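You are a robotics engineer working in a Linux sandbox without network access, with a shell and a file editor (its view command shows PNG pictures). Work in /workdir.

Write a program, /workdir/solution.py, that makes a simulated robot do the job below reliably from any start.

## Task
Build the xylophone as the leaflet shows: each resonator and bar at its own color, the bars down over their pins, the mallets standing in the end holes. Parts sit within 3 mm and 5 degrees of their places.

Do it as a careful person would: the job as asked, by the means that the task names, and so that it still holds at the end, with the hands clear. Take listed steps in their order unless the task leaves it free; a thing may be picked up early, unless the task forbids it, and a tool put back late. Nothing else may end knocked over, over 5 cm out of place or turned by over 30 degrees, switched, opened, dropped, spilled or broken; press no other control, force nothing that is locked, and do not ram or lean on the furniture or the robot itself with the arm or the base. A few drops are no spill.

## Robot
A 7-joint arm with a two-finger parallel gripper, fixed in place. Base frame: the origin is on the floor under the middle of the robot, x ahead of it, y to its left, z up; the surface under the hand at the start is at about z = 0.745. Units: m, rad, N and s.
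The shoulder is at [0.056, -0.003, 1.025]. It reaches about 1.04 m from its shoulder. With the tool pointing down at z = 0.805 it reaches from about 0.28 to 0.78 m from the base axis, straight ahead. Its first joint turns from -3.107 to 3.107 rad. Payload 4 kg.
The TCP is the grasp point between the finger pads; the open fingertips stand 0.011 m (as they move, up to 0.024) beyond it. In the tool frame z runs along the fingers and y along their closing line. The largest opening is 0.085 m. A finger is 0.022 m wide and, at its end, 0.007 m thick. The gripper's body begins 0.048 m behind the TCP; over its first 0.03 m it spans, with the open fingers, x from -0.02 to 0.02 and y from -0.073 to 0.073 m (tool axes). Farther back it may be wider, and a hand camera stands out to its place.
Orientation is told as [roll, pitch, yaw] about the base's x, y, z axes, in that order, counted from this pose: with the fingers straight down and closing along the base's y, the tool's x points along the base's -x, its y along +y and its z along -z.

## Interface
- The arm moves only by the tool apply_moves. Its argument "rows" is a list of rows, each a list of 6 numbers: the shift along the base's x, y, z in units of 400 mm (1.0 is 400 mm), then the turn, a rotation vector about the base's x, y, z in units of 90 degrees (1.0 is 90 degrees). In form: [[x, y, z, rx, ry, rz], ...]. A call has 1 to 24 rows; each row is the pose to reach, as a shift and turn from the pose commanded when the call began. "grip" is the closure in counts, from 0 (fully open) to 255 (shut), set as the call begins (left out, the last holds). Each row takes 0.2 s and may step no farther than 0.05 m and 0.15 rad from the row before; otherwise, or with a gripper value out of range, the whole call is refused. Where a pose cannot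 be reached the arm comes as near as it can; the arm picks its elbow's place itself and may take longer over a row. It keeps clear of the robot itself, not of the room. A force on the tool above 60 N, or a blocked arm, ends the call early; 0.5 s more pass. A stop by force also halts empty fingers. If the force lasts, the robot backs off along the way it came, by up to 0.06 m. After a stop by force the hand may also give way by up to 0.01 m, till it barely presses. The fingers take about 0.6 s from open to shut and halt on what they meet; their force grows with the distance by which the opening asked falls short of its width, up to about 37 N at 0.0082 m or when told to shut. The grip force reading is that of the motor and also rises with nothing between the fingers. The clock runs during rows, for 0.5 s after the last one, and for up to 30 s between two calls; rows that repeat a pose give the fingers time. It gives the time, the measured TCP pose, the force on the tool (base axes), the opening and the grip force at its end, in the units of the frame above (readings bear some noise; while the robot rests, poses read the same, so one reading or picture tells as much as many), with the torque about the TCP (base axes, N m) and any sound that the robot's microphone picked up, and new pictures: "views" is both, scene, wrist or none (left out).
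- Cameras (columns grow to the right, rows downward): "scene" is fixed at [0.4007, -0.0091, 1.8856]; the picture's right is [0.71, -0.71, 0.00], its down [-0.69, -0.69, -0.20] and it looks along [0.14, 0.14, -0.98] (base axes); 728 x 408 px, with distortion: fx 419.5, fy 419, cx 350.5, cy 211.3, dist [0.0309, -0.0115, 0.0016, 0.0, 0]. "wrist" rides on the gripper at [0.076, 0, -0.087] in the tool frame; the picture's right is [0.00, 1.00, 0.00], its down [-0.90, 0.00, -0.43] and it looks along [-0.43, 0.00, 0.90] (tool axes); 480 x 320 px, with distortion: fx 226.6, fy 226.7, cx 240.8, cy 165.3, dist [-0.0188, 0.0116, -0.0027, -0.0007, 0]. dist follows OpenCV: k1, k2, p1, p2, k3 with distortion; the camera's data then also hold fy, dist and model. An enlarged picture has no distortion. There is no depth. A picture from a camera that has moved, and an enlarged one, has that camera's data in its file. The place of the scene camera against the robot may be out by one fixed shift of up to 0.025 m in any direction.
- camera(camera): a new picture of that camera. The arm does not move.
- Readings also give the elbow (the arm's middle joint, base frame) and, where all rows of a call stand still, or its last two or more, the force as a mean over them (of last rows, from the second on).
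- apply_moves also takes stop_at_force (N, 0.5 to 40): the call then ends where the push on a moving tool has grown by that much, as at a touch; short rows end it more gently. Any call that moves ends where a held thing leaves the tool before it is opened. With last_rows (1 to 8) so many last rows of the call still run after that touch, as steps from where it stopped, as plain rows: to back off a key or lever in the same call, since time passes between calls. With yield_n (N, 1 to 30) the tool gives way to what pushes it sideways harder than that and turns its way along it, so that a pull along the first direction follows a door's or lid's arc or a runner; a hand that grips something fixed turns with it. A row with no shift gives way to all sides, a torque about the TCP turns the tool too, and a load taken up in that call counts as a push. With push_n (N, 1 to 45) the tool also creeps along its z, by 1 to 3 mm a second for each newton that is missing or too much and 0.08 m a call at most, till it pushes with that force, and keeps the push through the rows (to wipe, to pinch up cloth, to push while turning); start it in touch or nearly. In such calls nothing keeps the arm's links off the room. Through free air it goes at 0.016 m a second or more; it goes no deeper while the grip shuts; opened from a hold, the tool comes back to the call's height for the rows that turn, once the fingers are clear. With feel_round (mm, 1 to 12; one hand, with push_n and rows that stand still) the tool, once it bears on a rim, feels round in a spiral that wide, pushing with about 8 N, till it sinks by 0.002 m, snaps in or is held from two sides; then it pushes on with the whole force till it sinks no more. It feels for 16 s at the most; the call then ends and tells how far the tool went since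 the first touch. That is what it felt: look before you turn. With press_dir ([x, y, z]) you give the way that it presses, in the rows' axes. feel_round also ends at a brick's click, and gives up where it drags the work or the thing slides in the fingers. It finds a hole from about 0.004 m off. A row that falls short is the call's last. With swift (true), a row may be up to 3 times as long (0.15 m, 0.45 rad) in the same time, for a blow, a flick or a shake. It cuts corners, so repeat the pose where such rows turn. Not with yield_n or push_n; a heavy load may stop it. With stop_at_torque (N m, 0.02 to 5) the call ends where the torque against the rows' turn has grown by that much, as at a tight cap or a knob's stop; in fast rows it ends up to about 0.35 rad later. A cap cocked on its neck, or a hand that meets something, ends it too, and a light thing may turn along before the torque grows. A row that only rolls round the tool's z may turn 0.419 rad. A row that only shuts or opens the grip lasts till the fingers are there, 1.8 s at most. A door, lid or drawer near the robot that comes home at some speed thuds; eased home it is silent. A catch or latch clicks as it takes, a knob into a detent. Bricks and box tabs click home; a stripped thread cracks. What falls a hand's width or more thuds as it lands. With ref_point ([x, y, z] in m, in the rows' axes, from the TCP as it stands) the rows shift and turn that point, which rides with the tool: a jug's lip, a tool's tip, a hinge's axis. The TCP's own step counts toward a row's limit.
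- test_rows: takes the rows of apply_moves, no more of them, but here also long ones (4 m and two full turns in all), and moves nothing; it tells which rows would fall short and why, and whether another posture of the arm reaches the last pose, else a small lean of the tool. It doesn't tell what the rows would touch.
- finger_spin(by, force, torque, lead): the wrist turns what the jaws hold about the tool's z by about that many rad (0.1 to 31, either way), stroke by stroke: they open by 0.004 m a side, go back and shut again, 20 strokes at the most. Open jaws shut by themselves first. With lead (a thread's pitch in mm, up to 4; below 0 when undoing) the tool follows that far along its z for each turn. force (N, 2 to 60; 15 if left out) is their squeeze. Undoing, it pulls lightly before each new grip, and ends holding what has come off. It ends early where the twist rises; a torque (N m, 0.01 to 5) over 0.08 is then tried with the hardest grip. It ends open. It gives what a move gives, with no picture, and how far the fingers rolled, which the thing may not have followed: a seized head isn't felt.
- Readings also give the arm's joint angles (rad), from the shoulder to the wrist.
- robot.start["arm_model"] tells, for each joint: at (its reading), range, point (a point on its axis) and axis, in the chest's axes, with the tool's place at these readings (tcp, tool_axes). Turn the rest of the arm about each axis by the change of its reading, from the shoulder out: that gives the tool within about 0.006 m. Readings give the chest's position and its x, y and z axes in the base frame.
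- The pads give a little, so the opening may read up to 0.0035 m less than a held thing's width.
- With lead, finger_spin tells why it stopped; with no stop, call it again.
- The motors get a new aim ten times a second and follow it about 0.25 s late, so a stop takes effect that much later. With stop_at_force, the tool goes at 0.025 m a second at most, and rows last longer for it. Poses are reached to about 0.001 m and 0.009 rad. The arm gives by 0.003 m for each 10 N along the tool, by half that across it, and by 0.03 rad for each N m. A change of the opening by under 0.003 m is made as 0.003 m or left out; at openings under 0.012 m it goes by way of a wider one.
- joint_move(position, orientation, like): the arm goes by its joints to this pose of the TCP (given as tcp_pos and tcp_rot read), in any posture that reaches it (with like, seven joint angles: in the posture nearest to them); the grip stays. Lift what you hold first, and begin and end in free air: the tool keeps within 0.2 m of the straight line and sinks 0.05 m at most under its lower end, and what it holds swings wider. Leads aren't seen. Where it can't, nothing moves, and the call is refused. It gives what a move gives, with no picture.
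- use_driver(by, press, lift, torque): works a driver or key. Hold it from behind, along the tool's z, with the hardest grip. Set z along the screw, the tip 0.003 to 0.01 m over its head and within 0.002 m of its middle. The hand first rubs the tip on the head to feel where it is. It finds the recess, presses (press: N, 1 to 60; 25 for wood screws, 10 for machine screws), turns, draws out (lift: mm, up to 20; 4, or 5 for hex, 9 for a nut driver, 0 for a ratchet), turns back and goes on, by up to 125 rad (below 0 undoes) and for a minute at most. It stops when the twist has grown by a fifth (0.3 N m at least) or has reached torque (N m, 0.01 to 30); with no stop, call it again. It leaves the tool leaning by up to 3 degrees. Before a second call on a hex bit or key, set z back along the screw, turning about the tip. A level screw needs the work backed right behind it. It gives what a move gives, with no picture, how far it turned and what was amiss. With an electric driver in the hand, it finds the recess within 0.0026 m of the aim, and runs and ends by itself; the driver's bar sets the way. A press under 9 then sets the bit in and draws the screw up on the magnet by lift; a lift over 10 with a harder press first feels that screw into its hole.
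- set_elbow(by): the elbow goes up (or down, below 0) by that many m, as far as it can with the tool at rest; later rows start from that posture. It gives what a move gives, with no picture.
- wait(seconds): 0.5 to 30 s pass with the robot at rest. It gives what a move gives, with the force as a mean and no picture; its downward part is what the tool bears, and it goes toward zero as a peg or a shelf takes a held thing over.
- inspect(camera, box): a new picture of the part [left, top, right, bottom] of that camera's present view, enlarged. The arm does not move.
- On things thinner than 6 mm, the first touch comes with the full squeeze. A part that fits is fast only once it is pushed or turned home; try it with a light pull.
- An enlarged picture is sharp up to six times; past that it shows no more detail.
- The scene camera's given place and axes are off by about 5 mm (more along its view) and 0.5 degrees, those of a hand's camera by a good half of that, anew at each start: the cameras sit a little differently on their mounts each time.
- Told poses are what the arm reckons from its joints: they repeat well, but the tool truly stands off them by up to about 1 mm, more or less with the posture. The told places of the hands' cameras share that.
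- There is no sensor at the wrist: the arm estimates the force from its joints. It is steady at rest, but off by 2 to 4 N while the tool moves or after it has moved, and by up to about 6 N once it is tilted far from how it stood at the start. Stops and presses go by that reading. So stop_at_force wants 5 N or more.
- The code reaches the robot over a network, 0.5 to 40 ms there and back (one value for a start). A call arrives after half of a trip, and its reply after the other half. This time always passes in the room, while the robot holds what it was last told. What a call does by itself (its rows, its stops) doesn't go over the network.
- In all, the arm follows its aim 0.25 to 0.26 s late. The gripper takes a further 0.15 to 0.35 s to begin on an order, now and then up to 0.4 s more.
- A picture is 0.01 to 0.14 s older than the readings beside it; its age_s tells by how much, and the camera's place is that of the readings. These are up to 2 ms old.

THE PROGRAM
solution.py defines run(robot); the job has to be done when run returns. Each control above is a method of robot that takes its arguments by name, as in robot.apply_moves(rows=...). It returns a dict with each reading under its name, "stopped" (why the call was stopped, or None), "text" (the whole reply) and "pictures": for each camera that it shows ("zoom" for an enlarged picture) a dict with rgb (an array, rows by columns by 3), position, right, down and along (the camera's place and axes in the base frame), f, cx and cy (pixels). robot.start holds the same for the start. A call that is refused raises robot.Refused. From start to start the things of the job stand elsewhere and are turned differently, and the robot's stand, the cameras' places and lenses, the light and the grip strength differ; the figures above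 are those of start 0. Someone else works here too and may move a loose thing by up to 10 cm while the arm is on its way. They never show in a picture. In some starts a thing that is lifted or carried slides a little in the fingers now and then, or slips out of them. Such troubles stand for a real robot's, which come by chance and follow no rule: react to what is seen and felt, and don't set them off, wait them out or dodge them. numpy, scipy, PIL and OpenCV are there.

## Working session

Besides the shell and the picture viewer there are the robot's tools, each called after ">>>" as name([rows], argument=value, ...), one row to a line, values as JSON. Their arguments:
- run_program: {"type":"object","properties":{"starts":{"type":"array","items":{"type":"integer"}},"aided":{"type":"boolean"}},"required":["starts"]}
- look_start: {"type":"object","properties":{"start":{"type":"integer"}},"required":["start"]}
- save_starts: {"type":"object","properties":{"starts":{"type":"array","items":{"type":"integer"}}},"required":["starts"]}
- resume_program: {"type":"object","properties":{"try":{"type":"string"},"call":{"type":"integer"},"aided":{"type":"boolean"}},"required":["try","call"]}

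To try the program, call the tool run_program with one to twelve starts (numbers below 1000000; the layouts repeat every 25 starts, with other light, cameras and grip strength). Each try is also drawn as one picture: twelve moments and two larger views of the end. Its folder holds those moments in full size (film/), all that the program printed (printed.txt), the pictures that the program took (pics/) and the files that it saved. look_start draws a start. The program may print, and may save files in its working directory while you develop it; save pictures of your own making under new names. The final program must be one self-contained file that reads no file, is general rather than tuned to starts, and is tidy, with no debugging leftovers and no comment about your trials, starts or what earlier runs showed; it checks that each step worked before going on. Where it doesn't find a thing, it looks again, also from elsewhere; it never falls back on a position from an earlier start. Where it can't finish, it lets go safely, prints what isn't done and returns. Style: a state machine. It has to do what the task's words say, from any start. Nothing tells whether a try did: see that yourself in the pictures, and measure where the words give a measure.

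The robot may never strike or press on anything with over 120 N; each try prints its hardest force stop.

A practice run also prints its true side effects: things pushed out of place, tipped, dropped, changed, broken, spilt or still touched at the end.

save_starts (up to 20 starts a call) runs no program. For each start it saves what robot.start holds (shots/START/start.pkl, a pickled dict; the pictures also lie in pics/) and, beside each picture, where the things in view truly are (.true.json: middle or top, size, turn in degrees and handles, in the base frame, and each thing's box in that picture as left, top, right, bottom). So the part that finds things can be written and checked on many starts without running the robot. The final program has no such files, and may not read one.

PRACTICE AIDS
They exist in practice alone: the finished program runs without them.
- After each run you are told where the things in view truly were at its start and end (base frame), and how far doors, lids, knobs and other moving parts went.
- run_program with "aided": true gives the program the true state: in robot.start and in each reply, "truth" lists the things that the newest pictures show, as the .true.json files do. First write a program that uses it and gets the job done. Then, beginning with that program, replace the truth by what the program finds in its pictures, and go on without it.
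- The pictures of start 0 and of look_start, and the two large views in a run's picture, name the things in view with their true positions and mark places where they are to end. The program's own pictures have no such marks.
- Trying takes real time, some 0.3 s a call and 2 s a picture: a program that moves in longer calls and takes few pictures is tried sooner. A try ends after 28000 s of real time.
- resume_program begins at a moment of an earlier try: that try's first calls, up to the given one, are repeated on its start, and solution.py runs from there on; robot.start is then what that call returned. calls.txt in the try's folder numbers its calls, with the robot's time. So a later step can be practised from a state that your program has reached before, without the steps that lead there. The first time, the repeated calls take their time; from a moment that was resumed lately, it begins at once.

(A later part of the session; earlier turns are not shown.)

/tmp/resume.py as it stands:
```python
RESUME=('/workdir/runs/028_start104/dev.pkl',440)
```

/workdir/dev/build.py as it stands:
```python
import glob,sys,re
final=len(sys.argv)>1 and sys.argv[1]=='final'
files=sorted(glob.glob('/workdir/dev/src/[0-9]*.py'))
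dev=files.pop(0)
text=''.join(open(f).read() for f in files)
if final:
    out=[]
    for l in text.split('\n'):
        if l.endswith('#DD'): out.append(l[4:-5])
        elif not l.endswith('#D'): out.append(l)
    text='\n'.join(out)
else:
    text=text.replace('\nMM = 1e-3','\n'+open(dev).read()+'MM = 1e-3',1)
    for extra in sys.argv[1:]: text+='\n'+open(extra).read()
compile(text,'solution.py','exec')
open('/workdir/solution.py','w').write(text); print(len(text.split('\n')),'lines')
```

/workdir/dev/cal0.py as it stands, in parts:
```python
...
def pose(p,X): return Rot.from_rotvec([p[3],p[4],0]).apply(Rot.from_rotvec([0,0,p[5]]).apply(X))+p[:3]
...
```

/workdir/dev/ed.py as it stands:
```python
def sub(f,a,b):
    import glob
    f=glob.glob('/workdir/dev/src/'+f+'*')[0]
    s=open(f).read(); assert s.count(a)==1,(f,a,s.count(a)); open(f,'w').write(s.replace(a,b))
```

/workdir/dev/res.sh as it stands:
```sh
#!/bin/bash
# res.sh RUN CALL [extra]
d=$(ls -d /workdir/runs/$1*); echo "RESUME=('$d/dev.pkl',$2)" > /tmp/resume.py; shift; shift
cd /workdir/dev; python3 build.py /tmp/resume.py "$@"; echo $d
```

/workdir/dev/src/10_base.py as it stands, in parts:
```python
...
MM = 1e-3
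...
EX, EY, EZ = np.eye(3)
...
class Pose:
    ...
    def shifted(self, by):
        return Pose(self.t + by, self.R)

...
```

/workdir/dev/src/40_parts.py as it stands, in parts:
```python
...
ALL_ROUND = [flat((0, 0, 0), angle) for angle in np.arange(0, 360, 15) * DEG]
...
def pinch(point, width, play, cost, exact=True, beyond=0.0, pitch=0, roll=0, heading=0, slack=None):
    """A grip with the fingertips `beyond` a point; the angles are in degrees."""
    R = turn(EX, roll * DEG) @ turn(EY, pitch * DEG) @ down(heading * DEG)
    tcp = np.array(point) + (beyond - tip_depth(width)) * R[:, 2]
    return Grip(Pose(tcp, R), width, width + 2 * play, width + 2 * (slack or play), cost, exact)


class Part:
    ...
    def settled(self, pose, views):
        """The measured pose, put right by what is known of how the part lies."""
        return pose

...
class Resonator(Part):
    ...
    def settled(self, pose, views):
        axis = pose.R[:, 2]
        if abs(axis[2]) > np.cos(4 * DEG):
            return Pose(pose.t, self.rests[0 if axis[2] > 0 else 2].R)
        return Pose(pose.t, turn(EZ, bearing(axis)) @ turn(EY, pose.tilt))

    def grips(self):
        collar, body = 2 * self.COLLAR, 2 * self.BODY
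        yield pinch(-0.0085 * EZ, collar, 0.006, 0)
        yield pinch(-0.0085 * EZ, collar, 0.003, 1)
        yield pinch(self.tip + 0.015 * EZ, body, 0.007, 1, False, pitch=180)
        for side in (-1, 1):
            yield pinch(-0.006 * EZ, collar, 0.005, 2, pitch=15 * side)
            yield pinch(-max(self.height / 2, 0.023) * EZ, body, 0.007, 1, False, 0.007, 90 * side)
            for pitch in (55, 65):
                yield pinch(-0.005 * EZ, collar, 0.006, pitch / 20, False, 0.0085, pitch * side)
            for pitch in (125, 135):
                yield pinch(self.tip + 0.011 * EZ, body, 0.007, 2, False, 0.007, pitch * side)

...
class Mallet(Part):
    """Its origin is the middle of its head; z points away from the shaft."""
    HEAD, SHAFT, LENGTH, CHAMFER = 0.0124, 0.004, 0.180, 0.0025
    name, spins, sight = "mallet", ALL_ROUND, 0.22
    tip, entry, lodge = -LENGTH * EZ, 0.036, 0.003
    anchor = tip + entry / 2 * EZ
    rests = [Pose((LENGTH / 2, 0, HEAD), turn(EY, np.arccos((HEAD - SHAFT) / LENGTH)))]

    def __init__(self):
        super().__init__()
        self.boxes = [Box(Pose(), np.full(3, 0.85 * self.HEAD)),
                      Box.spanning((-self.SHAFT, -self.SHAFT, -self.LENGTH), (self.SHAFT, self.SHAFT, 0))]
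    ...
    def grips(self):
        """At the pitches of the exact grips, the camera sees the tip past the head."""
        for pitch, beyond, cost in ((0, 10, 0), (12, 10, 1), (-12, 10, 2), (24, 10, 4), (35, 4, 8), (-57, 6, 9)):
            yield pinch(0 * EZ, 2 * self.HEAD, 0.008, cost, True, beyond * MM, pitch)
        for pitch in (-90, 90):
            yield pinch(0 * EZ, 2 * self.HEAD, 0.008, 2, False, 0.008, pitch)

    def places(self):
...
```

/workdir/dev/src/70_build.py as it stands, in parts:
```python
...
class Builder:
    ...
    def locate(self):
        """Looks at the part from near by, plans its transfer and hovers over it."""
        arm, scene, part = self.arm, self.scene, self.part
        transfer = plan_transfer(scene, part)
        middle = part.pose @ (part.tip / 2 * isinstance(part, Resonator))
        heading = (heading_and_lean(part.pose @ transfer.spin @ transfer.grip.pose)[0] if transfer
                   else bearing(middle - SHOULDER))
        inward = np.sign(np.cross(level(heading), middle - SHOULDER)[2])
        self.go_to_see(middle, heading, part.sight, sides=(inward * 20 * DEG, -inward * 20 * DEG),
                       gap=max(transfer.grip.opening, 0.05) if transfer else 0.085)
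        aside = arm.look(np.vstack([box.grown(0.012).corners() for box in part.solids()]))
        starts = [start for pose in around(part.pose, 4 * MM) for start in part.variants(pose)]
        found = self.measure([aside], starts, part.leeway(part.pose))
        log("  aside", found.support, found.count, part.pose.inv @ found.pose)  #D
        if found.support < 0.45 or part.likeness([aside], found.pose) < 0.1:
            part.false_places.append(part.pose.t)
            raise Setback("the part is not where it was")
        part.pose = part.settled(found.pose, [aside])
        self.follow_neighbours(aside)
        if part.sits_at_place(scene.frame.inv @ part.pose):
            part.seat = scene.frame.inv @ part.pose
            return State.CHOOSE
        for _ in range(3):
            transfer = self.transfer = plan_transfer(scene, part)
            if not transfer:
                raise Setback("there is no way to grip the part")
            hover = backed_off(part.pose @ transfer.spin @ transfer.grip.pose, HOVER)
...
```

```bash
cd /workdir/dev && cut -c1-190 /workdir/runs/029*/log.txt | head -70
```

```text
713 #440 SEARCH mallet
  search mallet 0.81 234 0.81 <682.9 -215.7 757.2 y-76.2 t95.4>
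721 #446 CHOOSE mallet
721 #446 LOCATE mallet
  aside 0.82 50 <3.1 1.0 -0.1 y0.0 t0.5>
SETBACK mallet there is no way to grip the part
728 #448 RECOVER mallet
731 #451 REVIEW mallet
  frame 0.85 55 <1.9 -0.1 -0.4 y0.0 t0.0>
  frame 0.93 60 <0.0 0.1 -0.0 y-0.0 t0.0>
736 #455 SEARCH mallet
  search mallet 0.84 234 0.84 <683.0 -215.2 756.0 y-154.7 t96.0>
745 #461 CHOOSE mallet
745 #461 LOCATE mallet
  aside 0.84 49 <1.5 0.7 -0.7 y0.0 t0.6>
SETBACK mallet there is no way to grip the part
751 #463 RECOVER mallet
754 #466 REVIEW mallet
  frame 0.89 55 <-0.1 0.1 -0.3 y0.0 t0.0>
  frame 0.91 60 <0.1 -0.0 0.0 y-0.1 t0.0>
759 #470 SEARCH mallet
  search mallet 0.82 234 0.82 <683.2 -215.0 756.2 y-154.5 t95.9>
768 #476 CHOOSE mallet
768 #476 LOCATE mallet
  aside 0.86 49 <2.3 0.6 -1.0 y0.0 t0.7>
SETBACK mallet there is no way to grip the part
774 #478 RECOVER mallet
777 #481 REVIEW mallet
  frame 0.90 55 <-0.1 -0.1 -0.3 y0.1 t0.0>
  frame 0.92 60 <0.2 0.1 0.1 y-0.1 t0.0>
782 #485 SEARCH mallet
  search mallet 0.81 234 0.81 <683.0 -215.3 756.4 y-76.8 t95.7>
790 #491 CHOOSE mallet
790 #491 LOCATE mallet
  aside 0.85 49 <2.3 0.8 -0.5 y0.0 t0.7>
SETBACK mallet there is no way to grip the part
797 #493 RECOVER mallet
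800 #496 REVIEW mallet
  frame 0.90 55 <-0.5 0.1 -0.2 y0.1 t0.0>
  frame 0.94 60 <0.7 0.1 0.0 y-0.1 t0.0>
804 #500 SEARCH mallet
  search mallet 0.80 234 0.80 <682.9 -215.2 756.4 y-154.4 t95.9>
813 #506 CHOOSE mallet
813 #506 LOCATE mallet
  aside 0.84 49 <2.0 0.7 -0.4 y0.0 t0.8>
SETBACK mallet there is no way to grip the part
820 #508 RECOVER mallet
822 #511 REVIEW mallet
  frame 0.87 55 <-0.7 -0.4 -0.1 y0.0 t0.0>
  frame 0.92 60 <0.6 0.6 0.1 y-0.1 t0.0>
827 #515 SEARCH mallet
  search mallet 0.82 234 0.82 <683.0 -215.0 756.2 y-155.8 t95.8>
836 #521 CHOOSE mallet
836 #521 LOCATE mallet
  aside 0.85 49 <2.6 0.6 -0.4 y0.0 t0.6>
SETBACK mallet there is no way to grip the part
842 #523 RECOVER mallet
845 #526 REVIEW mallet
  frame 0.91 55 <-0.5 -0.5 -0.1 y0.1 t0.0>
  frame 0.91 60 <0.6 0.1 0.1 y-0.1 t0.0>
850 #530 SEARCH mallet
  search mallet 0.79 234 0.79 <683.1 -215.5 755.7 y-154.5 t96.0>
858 #536 CHOOSE mallet
858 #536 LOCATE mallet
  aside 0.88 49 <2.2 0.9 -0.7 y0.0 t0.7>
SETBACK mallet there is no way to grip the part
865 #538 RECOVER mallet
868 #541 REVIEW mallet
  frame 0.87 55 <-0.5 0.2 -0.1 y0.1 t0.0>
  frame 0.90 60 <0.3 -0.1 0.2 y-0.1 t0.0>
```

```bash
cd /workdir/dev && python3 - <<'EOF'
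from ed import sub
sub('70','''        part.pose = part.settled(found.pose, [aside])
        self.follow_neighbours''','''        sight, sunk = found.pose.t - aside.camera.t, part.pose.t[2] - found.pose.t[2]
        part.pose = part.settled(found.pose.shifted(sight / sight[2] * np.clip(sunk, -3 * MM, 3 * MM)), [aside])
        self.follow_neighbours''')
sub('70','''        middle = part.pose @ (part.tip / 2 * isinstance(part, Resonator))
''','''        middle = part.pose @ (part.tip / 2)
''')
sub('40','''"mallet", ALL_ROUND, 0.22''','''"mallet", ALL_ROUND, 0.30''')
sub('40','''        for pitch in (-90, 90):
            yield pinch(0 * EZ, 2 * self.HEAD, 0.008, 2, False, 0.008, pitch)
''','''        for pitch, beyond in product((-90, 90, -70, 70), (0.008, 0.004)):
            yield pinch(0 * EZ, 2 * self.HEAD, 0.008, 4 - beyond / 0.004, False, beyond, pitch)
''')
sub('40','''            yield pinch(-max(self.height / 2, 0.023) * EZ, body, 0.007, 1, False, 0.007, 90 * side)
''','''            for play, beyond, cost in ((0.007, 0.007, 1), (0.003, 0.004, 4)):
                yield pinch(-max(self.height / 2, 0.023) * EZ, body, play, cost, False, beyond, 90 * side)
''')
EOF
./res.sh 028_start104 440
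```

```text
1947 lines
/workdir/runs/028_start104
```

>>> resume_program(try="028_start104", call=440)

```text
start 104: the program ran to its end; ended at 795 s after 45 calls; force stops 0; side effects: none; picture: runs/030_start104/film.png
truly, at the start (base frame, m): xylophone frame middle [0.546, -0.04, 0.793], turned -93.0 degrees; red resonator middle [0.489, -0.366, 0.795], turned -92.0 degrees; red xylophone bar middle [0.496, 0.307, 0.761], turned 3.0 degrees; orange resonator middle [0.399, -0.254, 0.781], turned -122.0 degrees; orange xylophone bar middle [0.622, 0.305, 0.761], turned 3.0 degrees; yellow resonator middle [0.547, -0.368, 0.787], turned -92.0 degrees; yellow xylophone bar middle [0.36, 0.208, 0.761], turned -6.0 degrees; green resonator middle [0.375, -0.307, 0.785], turned -92.0 degrees; green xylophone bar middle [0.579, 0.311, 0.761], turned 3.0 degrees; teal resonator middle [0.431, -0.365, 0.781], turned -92.0 degrees; teal xylophone bar middle [0.454, 0.296, 0.761], turned 3.0 degrees; blue resonator middle [0.549, -0.312, 0.778], turned -92.0 degrees; blue xylophone bar middle [0.663, 0.315, 0.761], turned 3.0 degrees; purple resonator middle [0.373, -0.363, 0.776], turned -92.0 degrees; purple xylophone bar middle [0.538, 0.301, 0.761], turned 3.0 degrees; pink resonator middle [0.491, -0.31, 0.774], turned -92.0 degrees
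truly, at the end (base frame, m): xylophone frame middle [0.546, -0.04, 0.793], turned -93.0 degrees; red resonator middle [0.554, 0.1, 0.801], turned -34.0 degrees; red xylophone bar middle [0.554, 0.102, 0.853], turned -93.0 degrees; orange resonator middle [0.552, 0.061, 0.805], turned -36.0 degrees; orange xylophone bar middle [0.551, 0.062, 0.853], turned -93.0 degrees; yellow resonator middle [0.55, 0.021, 0.809], turned -4.0 degrees; yellow xylophone bar middle [0.55, 0.022, 0.853], turned -93.0 degrees; green resonator middle [0.548, -0.018, 0.811], turned -4.0 degrees; green xylophone bar middle [0.548, -0.018, 0.853], turned -93.0 degrees; teal resonator middle [0.546, -0.06, 0.815], turned -93.0 degrees; teal xylophone bar middle [0.546, -0.057, 0.853], turned -93.0 degrees; blue resonator middle [0.544, -0.101, 0.818], turned -5.0 degrees; blue xylophone bar middle [0.544, -0.097, 0.853], turned -93.0 degrees; purple resonator middle [0.541, -0.141, 0.82], turned -109.0 degrees; purple xylophone bar middle [0.541, -0.137, 0.853], turned -93.0 degrees; pink resonator middle [0.539, -0.18, 0.821], turned -126.0 degrees
The xylophone is built.
```

```bash
cd /workdir/dev && cut -c1-190 /workdir/runs/030*/log.txt | head -60
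```

```text
713 #440 SEARCH mallet
  search mallet 0.76 234 0.76 <683.1 -215.7 757.3 y-76.5 t95.5>
721 #446 CHOOSE mallet
721 #446 LOCATE mallet
  aside 0.90 76 <2.6 -1.0 0.5 y0.0 t1.4>
  plan 3.03 <-15.7 0.0 0.0 y0.0 t90.0> <371.4 -120.8 757.4 y-92.9 t87.3> tool <684.7 -215.0 822.9 y24.3 t173.2> 24.34
  above 0.92 0.96 78 <0.4 -0.1 -0.2 y-0.0 t1.3> <682.8 -216.1 757.0 y-155.2 t95.6>
730 #450 PICK mallet
  gripped 24.80 36.70 [0.1, 0.3, 0.8] [0.0, 0.0, 3.3]
737 #453 SET_DOWN mallet
  held 0.93 46 [-0.3, 0.2, 0.1] [0.0, -0.6, -0.1]
  stop stopped in row 11: the force on the tool changed by as much as was asked; the commanded pose now lies on the row's line, as far along as the tool got [0.8, 1.1, 2.6] [0.2, -0.2, 3.8] 
  set down <0.6 0.4 -0.0 y0.0 t0.2> [0.8, 1.1, 2.6]
751 #460 LOCATE mallet
  aside 0.67 76 <2.9 1.1 0.6 y-0.0 t1.3>
  plan 11.70 <-14.8 0.0 9.6 y0.0 t123.0> seat tool <371.6 -130.4 821.9 y-92.2 t148.4> -92.15
  above 0.67 0.69 76 <-0.3 -0.1 -0.4 y-0.0 t1.4> <371.9 -120.8 757.2 y-92.6 t87.3>
757 #464 PICK mallet
  gripped 24.80 38.10 [0.3, 0.2, 0.3] [0.8, 0.3, 1.9]
764 #467 MOUNT mallet
  frame 0.96 23 <1.4 0.1 0.0 y-0.1 t0.0>
  held 0.88 66 [-0.4, 0.1, 0.1] [-0.1, -0.1, -0.0]
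  frame 1.00 21 <-0.0 0.3 0.0 y-0.1 t0.0>
  held 0.91 66 [-0.1, -0.0, 0.1] [-0.0, 0.0, -0.0]
    line [-0.4, 0.7, 0.3] [1.0, -0.4, 0.0]
    line [0.0, -0.4, -0.1] [1.0, -0.4, 0.0]
  lowered [3.5, 0.5, 1.2] [0.4, 0.7, 0.0] [2.4, 1.0, 4.2] 24.80
780 #476 CHECK mallet
  frame 0.89 33 <0.2 -0.5 0.1 y0.0 t0.0>
  check 0.92 50 <3.2 5.5 -0.2 y-0.0 t2.6>
780 #477 CHOOSE mallet
780 #477 REVIEW mallet
  frame 0.87 55 <0.6 0.3 -0.4 y0.1 t0.0>
  frame 0.93 53 <-0.2 -0.0 -0.1 y0.0 t0.0>
789 #482 CHOOSE mallet
789 #482 PARK None
```

```bash
cd /workdir/dev && ls && ls src && python3 build.py && wc -l src/* ../solution.py
```

```text
base.py
build.py
cal0.py
col.py
ed.py
geo.py
lib.py
loose.py
p.py
q.py
res.sh
s.py
src
sv.py
t1.py
t2.py
t3.py
t4.py
t5.py
t6.py
tt.py
v.py
x.py
05_dev.py
10_base.py
15_vision.py
20_arm.py
30_frame.py
40_parts.py
50_scene.py
60_plan.py
70_build.py
1945 lines
    49 src/05_dev.py
   271 src/10_base.py
   346 src/15_vision.py
   125 src/20_arm.py
    66 src/30_frame.py
   369 src/40_parts.py
   132 src/50_scene.py
   143 src/60_plan.py
   443 src/70_build.py
  1944 ../solution.py
  3888 total
```

```bash
cd /workdir/dev && cat src/00*.py src/05_dev.py src/10_base.py src/15_vision.py
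```

```text
import pickle, time  #D
PICS, RECS = [], []  #D
LOGF = None  #D
def log(*items):  #D
    def text(x):  #D
        if isinstance(x, Pose): return "<%.1f %.1f %.1f y%.1f t%.1f>" % (*x.t * 1e3, x.yaw / DEG, x.tilt / DEG)  #D
        if isinstance(x, tuple): return " ".join(map(text, x))  #D
        if isinstance(x, (float, np.floating)): return "%.2f" % x  #D
        if isinstance(x, np.ndarray): return str(x.round(1).tolist())  #D
        return str(x)  #D
    print(text(items), file=LOGF, flush=True)  #D
SNAPS, RESUME = {}, None  #D
class Counted:  #D
    calls = 0  #D
    def __init__(self, robot):  #D
        self.inner, self.Refused, self.start = robot, robot.Refused, robot.start  #D
        if RESUME: self.start = pickle.load(open(RESUME[0], "rb"))["snaps"]["start"]  #D
        SNAPS["start"] = {k: self.start[k] for k in ("pictures", "arm_model", "tcp_pos", "tcp_rot", "finger_gap", "time_s")}  #D
    def __getattr__(self, name):  #D
        def call(**k):  #D
            Counted.calls += 1  #D
            return getattr(self.inner, name)(**k)  #D
        return call  #D
def frozen(x):  #D
    if isinstance(x, Pose): return ("Pose", x.t.copy(), x.R.copy())  #D
    if isinstance(x, Box): return ("Box", frozen(x.pose), x.half)  #D
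    if isinstance(x, list): return [frozen(i) for i in x]  #D
    return x  #D
def thawed(x):  #D
    if isinstance(x, tuple) and x and isinstance(x[0], str): return Pose(*x[1:]) if x[0] == "Pose" else Box(thawed(x[1]), x[2])  #D
    if isinstance(x, list): return [thawed(i) for i in x]  #D
    return x  #D
def snapshot(b, state):  #D
    if state.name in ("CHOOSE", "LOCATE", "REVIEW", "SEARCH", "SURVEY") and not b.held:  #D
        s = b.scene  #D
        SNAPS[Counted.calls] = dict(state=state.name, part=b.part and s.parts.index(b.part), mount=frozen(b.arm.mount), aim=frozen(b.arm.aim),  #D
            reading={k: v for k, v in b.arm.reading.items() if k != "pictures"}, frame=frozen(s.frame), fixtures=frozen(s.fixtures), bare=s.bare,  #D
            parts=[(frozen(p.pose), frozen(p.seat), p.lost) for p in s.parts])  #D
def thaw_scene(s, d):  #D
    s.frame, s.fixtures, s.bare = thawed(d["frame"]), thawed(d["fixtures"]), d["bare"]  #D
    for p, (pose, seat, *more) in zip(s.parts, d["parts"]): p.pose, p.seat = thawed(pose), thawed(seat); p.lost = more[0] if more else pose is None  #D
def resumed(b):  #D
    if RESUME:  #D
        d = pickle.load(open(RESUME[0], "rb"))["snaps"][RESUME[1]]  #D
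        Counted.calls = RESUME[1]  #D
        thaw_scene(b.scene, d)  #D
        b.arm.mount, b.arm.aim, b.arm.reading, b.surveys = thawed(d["mount"]), thawed(d["aim"]), d["reading"], 1  #D
        b.part = None if d["part"] is None else b.scene.parts[d["part"]]  #D
        return State[d["state"]]  #D
"""Builds the xylophone as its leaflet shows: resonators, pin rails, bars, mallets.

Every part is found in the hand camera's pictures by fitting a model of its edges. It is
looked at again just before it is gripped, measured in the fingers, lowered onto its place
under a force limit and checked there.
"""
from dataclasses import dataclass
from enum import Enum, auto
from functools import cached_property, lru_cache
from itertools import product

import cv2
import numpy as np
from scipy.ndimage import gaussian_filter1d
from scipy.optimize import least_squares
from scipy.spatial import cKDTree
from scipy.spatial.transform import Rotation

MM = 1e-3
DEG = np.pi / 180
EX, EY, EZ = np.eye(3)

# ---------------------------------------------------------------- the kit (m)
# The frame's axes lie in the middle of its deck: x from red to pink, y to the back, z up.
TABLE_Z = 0.745
TRAY_HALF, TRAY_HEIGHT = (0.165, 0.105), 0.010
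DECK_HEIGHT = 0.085
DECK_Z = TABLE_Z + DECK_HEIGHT
DECK_HALF = (0.162, 0.056)
FRAME_HALF = (0.195, 0.066)
NOTE_X = (np.arange(8) - 3.5) * 0.040
MARK_HALF, MARK_Y = (0.0127, 0.0046), 0.0245
SOCKET_RADIUS = 0.0132
DOWEL_X, DOWEL_HEIGHT, RAIL_Y = 0.159, 0.012, 0.043
END_HOLE_X, END_HOLE_RADIUS = 0.180, 0.0045
LEAFLET_HALF, LEAFLET_HEIGHT, LEAFLET_LEAN = 0.205, 0.34, 28 * DEG

COLOURS = ("red", "orange", "yellow", "green", "teal", "blue", "purple", "pink")
LETTERS = "CDEFGABC"
PAINT = np.array([(200, 48, 45), (250, 125, 42), (235, 185, 50), (70, 125, 52),
                  (45, 135, 122), (52, 72, 138), (112, 55, 128), (245, 130, 152)])
WOOD = (205, 130, 68)
# hue and its spread (degrees), saturation from pale to full, least brightness
PAINT_RANGE = ((2, 7, 0.40, 0.65, 0.12), (19, 8, 0.62, 0.85, 0.20), (41, 9, 0.45, 0.70, 0.20),
               (105, 35, 0.18, 0.33, 0.08), (182, 22, 0.20, 0.35, 0.08), (227, 16, 0.22, 0.38, 0.08),
               (283, 28, 0.22, 0.38, 0.08), (340, 15, 0.15, 0.30, 0.35))

# ---------------------------------------------------------------- the robot (m)
SHOULDER = np.array([0.058, 0.0, 1.025])
UPPER_ARM, FOREARM, WRIST_TO_TCP = 0.421, 0.314, 0.310
REACH = (0.27, 0.722)
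HOVER = 0.05


# ================================================================ geometry
def turn(axis, angle=1.0):
    return cv2.Rodrigues(np.asarray(axis, float) * angle)[0]


def rotvec(R):
    return Rotation.from_matrix(R).as_rotvec()


def unit(v):
    return v / np.maximum(np.linalg.norm(v, axis=-1, keepdims=True), 1e-12)


def wrap(angle):
    return (angle + np.pi) % (2 * np.pi) - np.pi


def bearing(v):
    return np.arctan2(v[1], v[0])


def level(angle):
    return np.array([np.cos(angle), np.sin(angle), 0.0])


def swing(a, b):
    """The least rotation that takes direction a to direction b."""
    axis = np.cross(a, b)
    return turn(unit(axis), np.arctan2(np.linalg.norm(axis), np.dot(a, b)))


class Pose:
    """A rigid transform; `pose @ other` chains poses or maps rows of points."""

    def __init__(self, t=(0, 0, 0), R=np.eye(3)):
        self.t, self.R = np.array(t, float), np.array(R, float)

    def __matmul__(self, other):
        if isinstance(other, Pose):
            return Pose(self.R @ other.t + self.t, self.R @ other.R)
        return np.asarray(other) @ self.R.T + self.t

    @property
    def inv(self):
        return Pose(-self.t @ self.R, self.R.T)

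    @property
    def yaw(self):
        return bearing(self.R[:, 0])

    @property
    def tilt(self):
        return np.arccos(np.clip(self.R[2, 2], -1, 1))

    def shifted(self, by):
        return Pose(self.t + by, self.R)

    def nudged(self, step, axes=None):
        """Shifted by step[:3] and turned by step[3:], both in the given axes or its own."""
        axes = self.R if axes is None else axes
        return Pose(self.t + axes @ step[:3], turn(axes @ step[3:]) @ self.R)


def ramp(value, start, end):
    return np.clip((value - start) / (end - start), 0, 1)


def flat(position, yaw=0.0):
    return Pose(position, turn(EZ, yaw))


def down(heading, lean=(0, 0, 0)):
    """Tool axes: fingers down, the camera's side toward `heading`, then turned by `lean`."""
    return turn(lean) @ turn(EZ, heading) @ np.diag([1.0, -1.0, -1.0])


def wrist_of(tool):
    return tool.t - WRIST_TO_TCP * tool.R[:, 2]


def wrist_angles(tool):
    """How far the wrist bends and twists for this pose, with the elbow up."""
    arm = wrist_of(tool) - SHOULDER
    span = np.linalg.norm(arm)
    corner = np.arccos(np.clip((span ** 2 + FOREARM ** 2 - UPPER_ARM ** 2) / (2 * span * FOREARM), -1, 1))
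    slope = np.arcsin(arm[2] / span) - corner
    x, y, z = (np.cos(slope) * level(bearing(arm)) + np.sin(slope) * EZ) @ tool.R
    return np.arccos(np.clip(z, -1, 1)), np.arctan2(y, x)


def heading_and_lean(pose):
    """Undoes `down`; the heading is counted the way round that the wrist can take."""
    tip = swing(-EZ, pose.R[:, 2])
    near = bearing(wrist_of(pose) - SHOULDER) + wrist_angles(pose)[1]
    return near + wrap(bearing(tip.T @ pose.R[:, 0]) - near), rotvec(tip)


def in_reach(tool):
    bend, twist = wrist_angles(tool)
    return (REACH[0] < np.linalg.norm(wrist_of(tool) - SHOULDER) < REACH[1]
            and 12 * DEG < bend < 118 * DEG and abs(twist) < 160 * DEG)


def within_reach(tool):
    """The pose, drawn toward the shoulder or pushed from it as far as the arm needs."""
    arm = wrist_of(tool) - SHOULDER
    near, far = (np.sqrt(max(r * r - arm[2] ** 2, 0.05)) for r in REACH)
    span = np.hypot(*arm[:2])
    return tool.shifted(level(bearing(arm)) * (np.clip(span, near + 0.01, far - 0.005) - span))


def between(a, b, step=0.04, twist=0.13):
    """Poses from a (left out) to b, close enough together to be rows."""
    (head_a, lean_a), (head_b, lean_b) = heading_and_lean(a), heading_and_lean(b)
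    angle = abs(head_b - head_a) + np.linalg.norm(lean_b - lean_a)
    count = int(np.ceil(max(np.linalg.norm(b.t - a.t) / step, angle / twist, 1)))
    return [Pose(a.t + s * (b.t - a.t),
                 down(head_a + s * (head_b - head_a), lean_a + s * (lean_b - lean_a)))
            for s in np.arange(1, count + 1) / count]


def chain(start, *legs, twist=0.13):
    """Rows from the start along (target, step) legs."""
    poses = [start]
    for target, step in legs:
        poses += between(poses[-1], target, step, twist)
    return poses[1:]


@dataclass
class Box:
    """A `light` box slides aside when the sloping back of a finger meets it."""
    pose: Pose
    half: np.ndarray
    light: bool = False

    @staticmethod
    def spanning(low, high):
        low, high = np.array(low), np.array(high)
        return Box(Pose((low + high) / 2), np.abs(high - low) / 2)

    def distance(self, points):
        out = np.abs(self.pose.inv @ points) - self.half
        return np.linalg.norm(np.maximum(out, 0), axis=-1) + np.minimum(out.max(axis=-1), 0)

    def hides(self, eye, points):
        start = self.pose.inv @ eye
        ray = self.pose.inv @ points - start + 1e-12
        ends = np.stack([(-self.half - start) / ray, (self.half - start) / ray])
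        enter, leave = ends.min(axis=0).max(axis=-1), ends.max(axis=0).min(axis=-1)
        return (enter < leave) & (enter < 1) & (leave > 0)

    def placed(self, pose):
        return Box(pose @ self.pose, self.half, self.light)

    def grown(self, by):
        return Box(self.pose, self.half + by)

    def corners(self):
        return self.pose @ (self.half * np.array(list(product((-1, 1), repeat=3))))

    @cached_property
    def bounds(self):
        extent = np.abs(self.pose.R) @ self.half
        return self.pose.t - extent, self.pose.t + extent

    def surface(self, spacing):
        ticks = [np.linspace(-h, h, int(2 * h / spacing) + 2) for h in self.half]
        points = np.stack(np.meshgrid(*ticks), axis=-1).reshape(-1, 3)
        return self.pose @ points[np.any(np.abs(points) > self.half - 1e-9, axis=1)]


def clearance(points, boxes, margins=0.0, enough=0.03):
    """The least distance of the points from the boxes, less the points' margins."""
    margins = np.broadcast_to(margins, len(points))
    low, high = points.min(axis=0) - enough, points.max(axis=0) + enough
    least = enough
    for box in boxes:
        if np.all(box.bounds[0] < high) and np.all(box.bounds[1] > low):
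            near = points[:, 2] < box.bounds[1][2] + enough
            least = (box.distance(points[near]) - margins[near]).min(initial=least)
    return least


# ================================================================ the hand's shape
def tip_depth(gap):
    """How far the fingertips stand beyond the TCP."""
    return np.interp(gap, [0.015, 0.025, 0.031, 0.041, 0.052, 0.070, 0.085],
                     [0.024, 0.0237, 0.023, 0.022, 0.0204, 0.016, 0.0105])


def finger_boxes(gap):
    tip, inner = tip_depth(gap), gap / 2
    shapes = [(0.011, inner, inner + 0.0072, tip - 0.038, tip),
              (0.008, inner + 0.007, inner + 0.0112, tip - 0.045, tip - 0.0045),
              (0.008, inner + 0.011, inner + 0.0135, tip - 0.045, tip - 0.007),
              (0.015, inner + 0.001, inner + 0.028, tip - 0.060, tip - 0.037),
              (0.020, inner + 0.002, 0.057 + gap / 5, -0.085, tip - 0.052)]
    return [Box.spanning((-x, side * y0, z0), (x, side * y1, z1))
            for x, y0, y1, z0, z1 in shapes for side in (-1, 1)]


BODY_BOXES = [Box.spanning((-0.020, -0.040, -0.075), (0.020, 0.040, -0.048)),
              Box.spanning((-0.038, -0.043, -0.150), (0.038, 0.043, -0.075)),
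              Box.spanning((-0.046, -0.046, -0.350), (0.046, 0.046, -0.150)),
              Box.spanning((0.040, -0.024, -0.125), (0.104, 0.024, -0.074)),
              Box.spanning((0.046, -0.046, -0.205), (0.100, 0.046, -0.160))]


@lru_cache
def hand_points(millimetres):
    """Points on the hand at an opening, and the room that each wants around it."""
    boxes = finger_boxes(millimetres * MM) + BODY_BOXES
    spacing = [0.006] * 6 + [0.012] * 4 + [0.02] * 5
    margin = [0.0] * 6 + [0.003] * 4 + [0.008] * 5
    points = [box.surface(step) for box, step in zip(boxes, spacing)]
    return np.concatenate(points), np.repeat(margin, [len(p) for p in points])


# ================================================================ pictures
def to_lab(rgb):
    return cv2.cvtColor(np.asarray(rgb, np.float32) / 255, cv2.COLOR_RGB2Lab)


def told_camera(picture):
    axes = np.column_stack([picture[name] for name in ("right", "down", "along")])
    return Pose(picture["position"], Rotation.from_matrix(axes).as_matrix())


class View:
    """A picture without distortion, with the true pose of its camera."""

    def __init__(self, picture, camera, tool=None, gap=0.0):
        self.rgb = picture["rgb"]
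        self.lab = to_lab(self.rgb)
        smooth = cv2.GaussianBlur(self.rgb.astype(np.float32) / 255, (0, 0), 0.7)
        self.hue, self.saturation, self.value = cv2.split(cv2.cvtColor(smooth, cv2.COLOR_RGB2HSV))
        self.f, self.centre = picture["f"], np.array([picture["cx"], picture["cy"]])
        self.camera, self.tool = camera, tool
        self.size = np.array(self.rgb.shape[1::-1])
        self.screens = [box.placed(tool) for box in finger_boxes(gap)] if tool else []
        self.clear = 1 - self.covered_by(self.screens)

    def project(self, points):
        local = self.camera.inv @ points
        return self.f * local[..., :2] / np.maximum(local[..., 2:], 1e-3) + self.centre

    def covered_by(self, boxes):
        mask = np.zeros(self.rgb.shape[:2], np.float32)
        for box in boxes:
            pixels = np.clip(self.project(box.corners()), -9999, 9999).round().astype(np.int32)
            cv2.fillConvexPoly(mask, cv2.convexHull(pixels), 1.0)
        return mask

    def frames(self, points, border):
        pixels = self.project(points)
        return np.all((pixels > border) & (pixels < self.size - 1 - border), axis=-1)

    def sees(self, points, screens=()):
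        seen = self.frames(points, 5)
        for box in [*self.screens, *screens]:
            seen &= ~box.hides(self.camera.t, points)
        return seen

    def read(self, pixels, image, border=cv2.BORDER_CONSTANT):
        """Values of the image at a two-dimensional array of pixel positions."""
        return cv2.remap(image, pixels.astype(np.float32), None, cv2.INTER_LINEAR, borderMode=border)

    def pixel_size(self, point):
        return (self.camera.inv @ point)[2] / self.f

    def hue_near(self, hue, spread):
        return ramp(np.abs(np.abs(np.abs(self.hue - hue) - 180) - 180), 1.5 * spread, 0.7 * spread)

    @cached_property
    def paints(self):
        """For each note, how much each pixel looks like its paint."""
        return [self.hue_near(hue, spread) * ramp(self.saturation, pale, full) * ramp(self.value, dark, 1.6 * dark)
                for hue, spread, pale, full, dark in PAINT_RANGE]

    @cached_property
    def wooden(self):
        return (self.hue_near(28, 16) > 0.5) & (np.abs(self.saturation - 0.46) < 0.26) & (self.value > 0.4)

    def grey(self, darkest, lightest):
        """How grey each pixel is beside the table's wood, within shares of the wood's brightness."""
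        wood = self.wooden if self.wooden.any() else ~self.wooden
        light = self.value / np.median(self.value[wood])
        return (ramp(self.saturation / np.median(self.saturation[wood]), 0.85, 0.6)
                * (light > darkest) * (light < lightest))


def stands_out(image, size, limit):
    """How much brighter each pixel is than its neighbourhood, from -0.5 to 0.5."""
    light = np.log(image + 0.03)
    return np.clip((light - cv2.blur(light, (size, size))) / limit, -1, 1) / 2


def grid_on(pose, half, step):
    """A grid of points on the xy plane of a pose; x runs along the rows."""
    x, y = (np.arange(-round(h / step), round(h / step) + 1) * step for h in half)
    return pose @ np.stack([*np.meshgrid(x, y), np.zeros((len(y), len(x)))], axis=-1)


class Survey:
    """Views of a patch of the table, merged on level planes to search for shapes."""
    STEP = 2 * MM

    def __init__(self, views, middle, half, known=()):
        self.views, self.yaw = views, middle.yaw
        self.grid = grid_on(flat([*middle.t[:2], 0], self.yaw), half, self.STEP)
        self.open = [view.clear for view in views]
        self.pass_over(known)

    def pass_over(self, boxes):
        """Leaves things that are already accounted for out of later searches."""
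        self.open = [mask * (1 - view.covered_by(boxes)) for view, mask in zip(self.views, self.open)]

    def plan(self, feature, z):
        """The mean of feature(view) on the grid at height z."""
        ground = self.ground(z)
        corners = np.array([(0, 0), (-1, 0), (-1, -1), (0, -1)]) % ground.shape[1::-1]
        total = np.zeros((*ground.shape[:2], 2), np.float32)
        for view, mask in zip(self.views, self.open):
            local = view.camera.inv @ ground[corners[:, 1], corners[:, 0]]
            pixels = view.f * local[:, :2] / local[:, 2:] + view.centre
            warp = cv2.getPerspectiveTransform(np.float32(pixels), np.float32(corners))
            total += cv2.warpPerspective(np.float32(np.dstack([feature(view) * mask, mask])), warp,
                                         ground.shape[1::-1])
        return total[..., 0] / np.maximum(total[..., 1], 0.5)

    def ground(self, z):
        return self.grid + z * EZ

    def search(self, clues, z, size, yaws=(0.0,), count=2, apart=0.02):
        """The poses of the best matches at height z; a clue is a feature and its pattern(x, y)."""
        plans = [self.plan(feature, z) for feature, _ in clues]
        ground, local = self.ground(z), grid_on(Pose(), (size, size), self.STEP)
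        best, best_yaw = np.full(plans[0].shape, -np.inf), np.zeros(plans[0].shape)
        for yaw in yaws:
            x, y, _ = np.moveaxis(flat((0, 0, 0), yaw).inv @ local, -1, 0)
            score = sum(cv2.filter2D(plan, -1, np.float32(pattern(x, y)), borderType=cv2.BORDER_CONSTANT)
                        for plan, (_, pattern) in zip(plans, clues))
            best_yaw[score > best] = yaw
            best = np.maximum(best, score)
        matches = []
        for _ in range(count):
            at = np.unravel_index(best.argmax(), best.shape)
            if best[at] > 0.1:
                matches.append(flat(ground[at], self.yaw + best_yaw[at]))
            best[np.linalg.norm(ground - ground[at], axis=-1) < apart] = -np.inf
        return matches


def contrast(inside, *outsides):
    """A pattern that gives the mean over `inside` less the means over the `outsides`."""
    return inside / inside.sum() - sum(part / part.sum() for part in outsides) / max(len(outsides), 1)


def slab_pattern(long, wide, halo=0.006):
    def pattern(x, y):
        along, across = np.abs(x) - long, np.abs(y) - wide
        return contrast(ramp(np.maximum(along, across), 1 * MM, -1 * MM),
                        (along < 0) & (across > 2 * MM) & (across < halo),
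                        (across < 0) & (along > 2 * MM) & (along < halo + 2 * MM))
    return pattern


def ring_pattern(*rings):
    """The first ring against the others; each is given by its two radii."""
    def pattern(x, y):
        radius = np.hypot(x, y)
        return contrast(*(ramp(radius, inner - MM, inner + MM) * ramp(radius, outer + MM, outer - MM)
                          for inner, outer in rings))
    return pattern


# ================================================================ fitting models to edges
@dataclass
class Edges:
    """Points on the borders of even faces, with the way along and the way into the face."""
    points: np.ndarray
    along: np.ndarray
    inward: np.ndarray
    face: np.ndarray

    @staticmethod
    def of(points, along, inward):
        along, inward = (np.broadcast_to(v, points.shape) for v in (along, inward))
        return Edges(points, along, inward, np.zeros(len(points), int))

    @staticmethod
    def joined(pieces, one_face=False):
        """All the pieces; their faces stay apart unless they are to count as one."""
        pieces = [piece for piece in pieces if len(piece.points)] or [NO_EDGES]
        firsts = np.cumsum([0] + [piece.face.max(initial=0) + 1 for piece in pieces])
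        faces = np.concatenate([piece.face + first for piece, first in zip(pieces, firsts)])
        columns = zip(*((piece.points, piece.along, piece.inward) for piece in pieces))
        return Edges(*map(np.concatenate, columns), faces * (not one_face))

    def __getitem__(self, keep):
        return Edges(self.points[keep], self.along[keep], self.inward[keep], self.face[keep])

    def placed(self, pose):
        return Edges(pose @ self.points, self.along @ pose.R.T, self.inward @ pose.R.T, self.face)


NO_EDGES = Edges.of(np.zeros((0, 3)), EX, EY)


def line(a, b, inward, count):
    a, b = np.array(a, float), np.array(b, float)
    share = (np.arange(count)[:, None] + 0.5) / count
    return Edges.of(a + share * (b - a), unit(b - a), inward)


def oblong(centre, half, counts):
    pieces = []
    for side in (-1, 1):
        for along, across, long, wide, count in ((EX, EY, half[0], half[1], counts[0]),
                                                 (EY, EX, half[1], half[0], counts[1])):
            middle, reach = centre + side * wide * across, (long - 1 * MM) * along
            pieces.append(line(middle - reach, middle + reach, -side * across, count))
    return Edges.joined(pieces, one_face=True)


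def circle(centre, radius, count, hole=False, middle=0.0, spread=np.pi):
    angle = middle + ((np.arange(count) + 0.5) / count * 2 - 1) * spread
    out = np.column_stack([np.cos(angle), np.sin(angle), np.zeros(count)])
    return Edges.of(centre + radius * out, np.cross(EZ, out), out if hole else -out)


def flanks(eye, half, top, bottom, counts):
    """The lower borders of those sides of a block that show broadly from the eye."""
    pieces = []
    for across, along, count in ((1, 0, counts[0]), (0, 1, counts[1])):
        out, reach = np.eye(3)[across] * np.sign(eye[across]), np.eye(3)[along] * half[along]
        middle = out * half[across] + bottom * EZ
        if unit(eye - middle) @ out * (top - bottom) > 2.5 * MM:
            pieces.append(line(middle - reach, middle + reach, EZ, count))
    return Edges.joined(pieces)


def wall(eye, radius, low, high, count, foot=np.zeros(3)):
    """The two outlines of an upright cylinder's wall."""
    sight = eye - foot
    spread = np.arccos(radius / max(np.hypot(*sight[:2]), radius))
    outs = [level(bearing(sight) + side * spread) for side in (-1, 1) if spread > 0.5]
    return Edges.joined([line(foot + radius * out + low * EZ, foot + radius * out + high * EZ, -out, count)
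                         for out in outs])


def rim(eye, radius, z, inward, count):
    """The arc where the near side of an upright cylinder's wall ends."""
    spread = np.arccos(radius / max(np.hypot(*eye[:2]), radius))
    arc = circle(z * EZ, radius, count * (spread > 0.5), middle=bearing(eye), spread=0.8 * spread)
    return Edges.of(arc.points, arc.along, inward * EZ)


def clear_of_disc(edges, eye, radius, z):
    """The edges that a level disc on the z axis does not hide."""
    ray = eye - edges.points
    share = (z - edges.points[:, 2]) / ray[:, 2]
    crossing = edges.points + share[:, None] * ray
    return edges[(share < 0) | (share > 1) | (np.hypot(*crossing[:, :2].T) > radius)]


def find_edges(view, edges, reach):
    """Looks across each edge for where its face's colour ends: places, normals, strengths."""
    at = view.project(edges.points)
    along = unit(view.project(edges.points + 0.1 * MM * edges.along) - at)
    normal = along[:, ::-1] * (1, -1)
    inside = view.project(edges.points + 0.1 * MM * edges.inward) - at
    normal *= np.where((normal * inside).sum(axis=1) > 0, -1, 1)[:, None]
    pad = 6
    offsets = np.arange(-np.ceil(2 * reach) - pad, np.ceil(2 * reach) + pad + 1) / 2
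    across = at[:, None] + normal[:, None] * offsets[:, None]
    profile = sum(view.read(across + k * along[:, None], view.lab, cv2.BORDER_REPLICATE)
                  for k in (-1, 0, 1)) / 3
    slope = 2 * np.linalg.norm(gaussian_filter1d(profile, 1.7, axis=1, order=1), axis=2)
    before = np.roll(profile, 4, axis=1)
    usual = np.zeros((len(at), 3))
    sample = len(offsets) // 2 - int(min(reach, 3)) - 4
    for face in np.unique(edges.face):
        usual[edges.face == face] = np.median(profile[edges.face == face, sample], axis=0)
    odd = np.linalg.norm((before - usual[:, None]) * (0.7, 1, 1), axis=2)
    peak = (slope >= np.roll(slope, 1, axis=1)) & (slope > np.roll(slope, -1, axis=1))
    merit = peak * np.sqrt(slope) / (1 + (odd / 10) ** 2) / (1 + (offsets / reach) ** 2)
    rows, best = np.arange(len(at)), merit[:, pad:-pad].argmax(axis=1) + pad
    left, top, right = (slope[rows, best + k] for k in (-1, 0, 1))
    fine = np.clip((left - right) / (2 * np.minimum(left - 2 * top + right, -1e-6)), -0.5, 0.5)
    strength = ramp(top, 0.8, 2.8) * peak[rows, best] * (odd[rows, best] < 30)
    return at + normal * (offsets[best] + fine / 2)[:, None], normal, strength


@dataclass
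class Fit:
    pose: Pose
    support: float = 0.0
    count: int = 0


def fit(views, model, start, sigma, reach, screens=(), axes=None):
    """The pose near `start` at which the model's edges lie on those of the views.

    `model(eye)` gives the edges that show from a point in the model's axes; `sigma` is how far
    the start may be off, along and about the given axes or its own.
    """
    sigma = np.maximum(np.array(sigma, float), 1e-7)
    step, support, count = np.zeros(6), 0.0, 0
    for search in (reach, reach / 2, 1 * MM, 1 * MM):
        pose, found = start.nudged(step, axes), []
        for view in views:
            if view.frames(pose.t, -600):
                edges = model(pose.inv @ view.camera.t)
                edges = edges[view.sees(pose @ edges.points, screens)]
                if len(edges.points):
                    world = edges.placed(pose)
                    pixels = max(search / view.pixel_size(world.points.mean(axis=0)), 2.0)
                    found.append((view, edges.points, pixels, *find_edges(view, world, pixels)))
        count = sum(len(entry[1]) for entry in found)
        if count < 12:
            return Fit(pose)
        strength = np.concatenate([entry[5] for entry in found])
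        window = np.concatenate([np.full(len(entry[1]), entry[2]) for entry in found])

        def misses(trial):
            moved = start.nudged(trial, axes)
            return np.concatenate([((view.project(moved @ points) - at) * normal).sum(axis=1)
                                   for view, points, _, at, normal, _ in found])

        miss = misses(step)
        slopes = np.column_stack([(misses(step + 1e-5 * e) - miss) / 1e-5 for e in np.eye(6)])
        for share in (0.6, 0.4, 0.25, 0.25):
            weight = strength / (1 + (miss / (share * window)) ** 2) ** 2 / (share * window) ** 2 / 4
            stiffness = slopes.T @ (slopes * weight[:, None]) + np.diag(sigma ** -2)
            step = step - np.linalg.solve(stiffness, slopes.T @ (weight * miss) + step / sigma ** 2)
            miss = misses(step)
        support = float(np.mean(strength * (np.abs(miss) < window / 2)))
    return Fit(start.nudged(step, axes), support, count)


def best_fit(views, model, starts, sigma, reach, screens=(), axes=None, enough=0.9):
    """The best of the fits from several starts, given with the likeliest first."""
    best = Fit(starts[0])
    for start in starts:
        found = fit(views, model, start, sigma, reach, screens, axes)
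        if found.support > best.support + 0.02:
            best = found
        if best.support > enough:
            break
    return best


def around(pose, *distances):
    """The pose, and copies shifted to all sides by each distance."""
    return [pose] + [pose.shifted(distance * level(pose.yaw + angle))
                     for distance in distances for angle in np.arange(8) * np.pi / 4]


def leeway(shift, lift, tilt, spin):
    """A `sigma` for `fit`, from millimetres and degrees."""
    return np.r_[np.array([shift, shift, lift]) * MM, np.array([tilt, tilt, spin]) * DEG]cat: 'src/00*.py': No such file or directory
```

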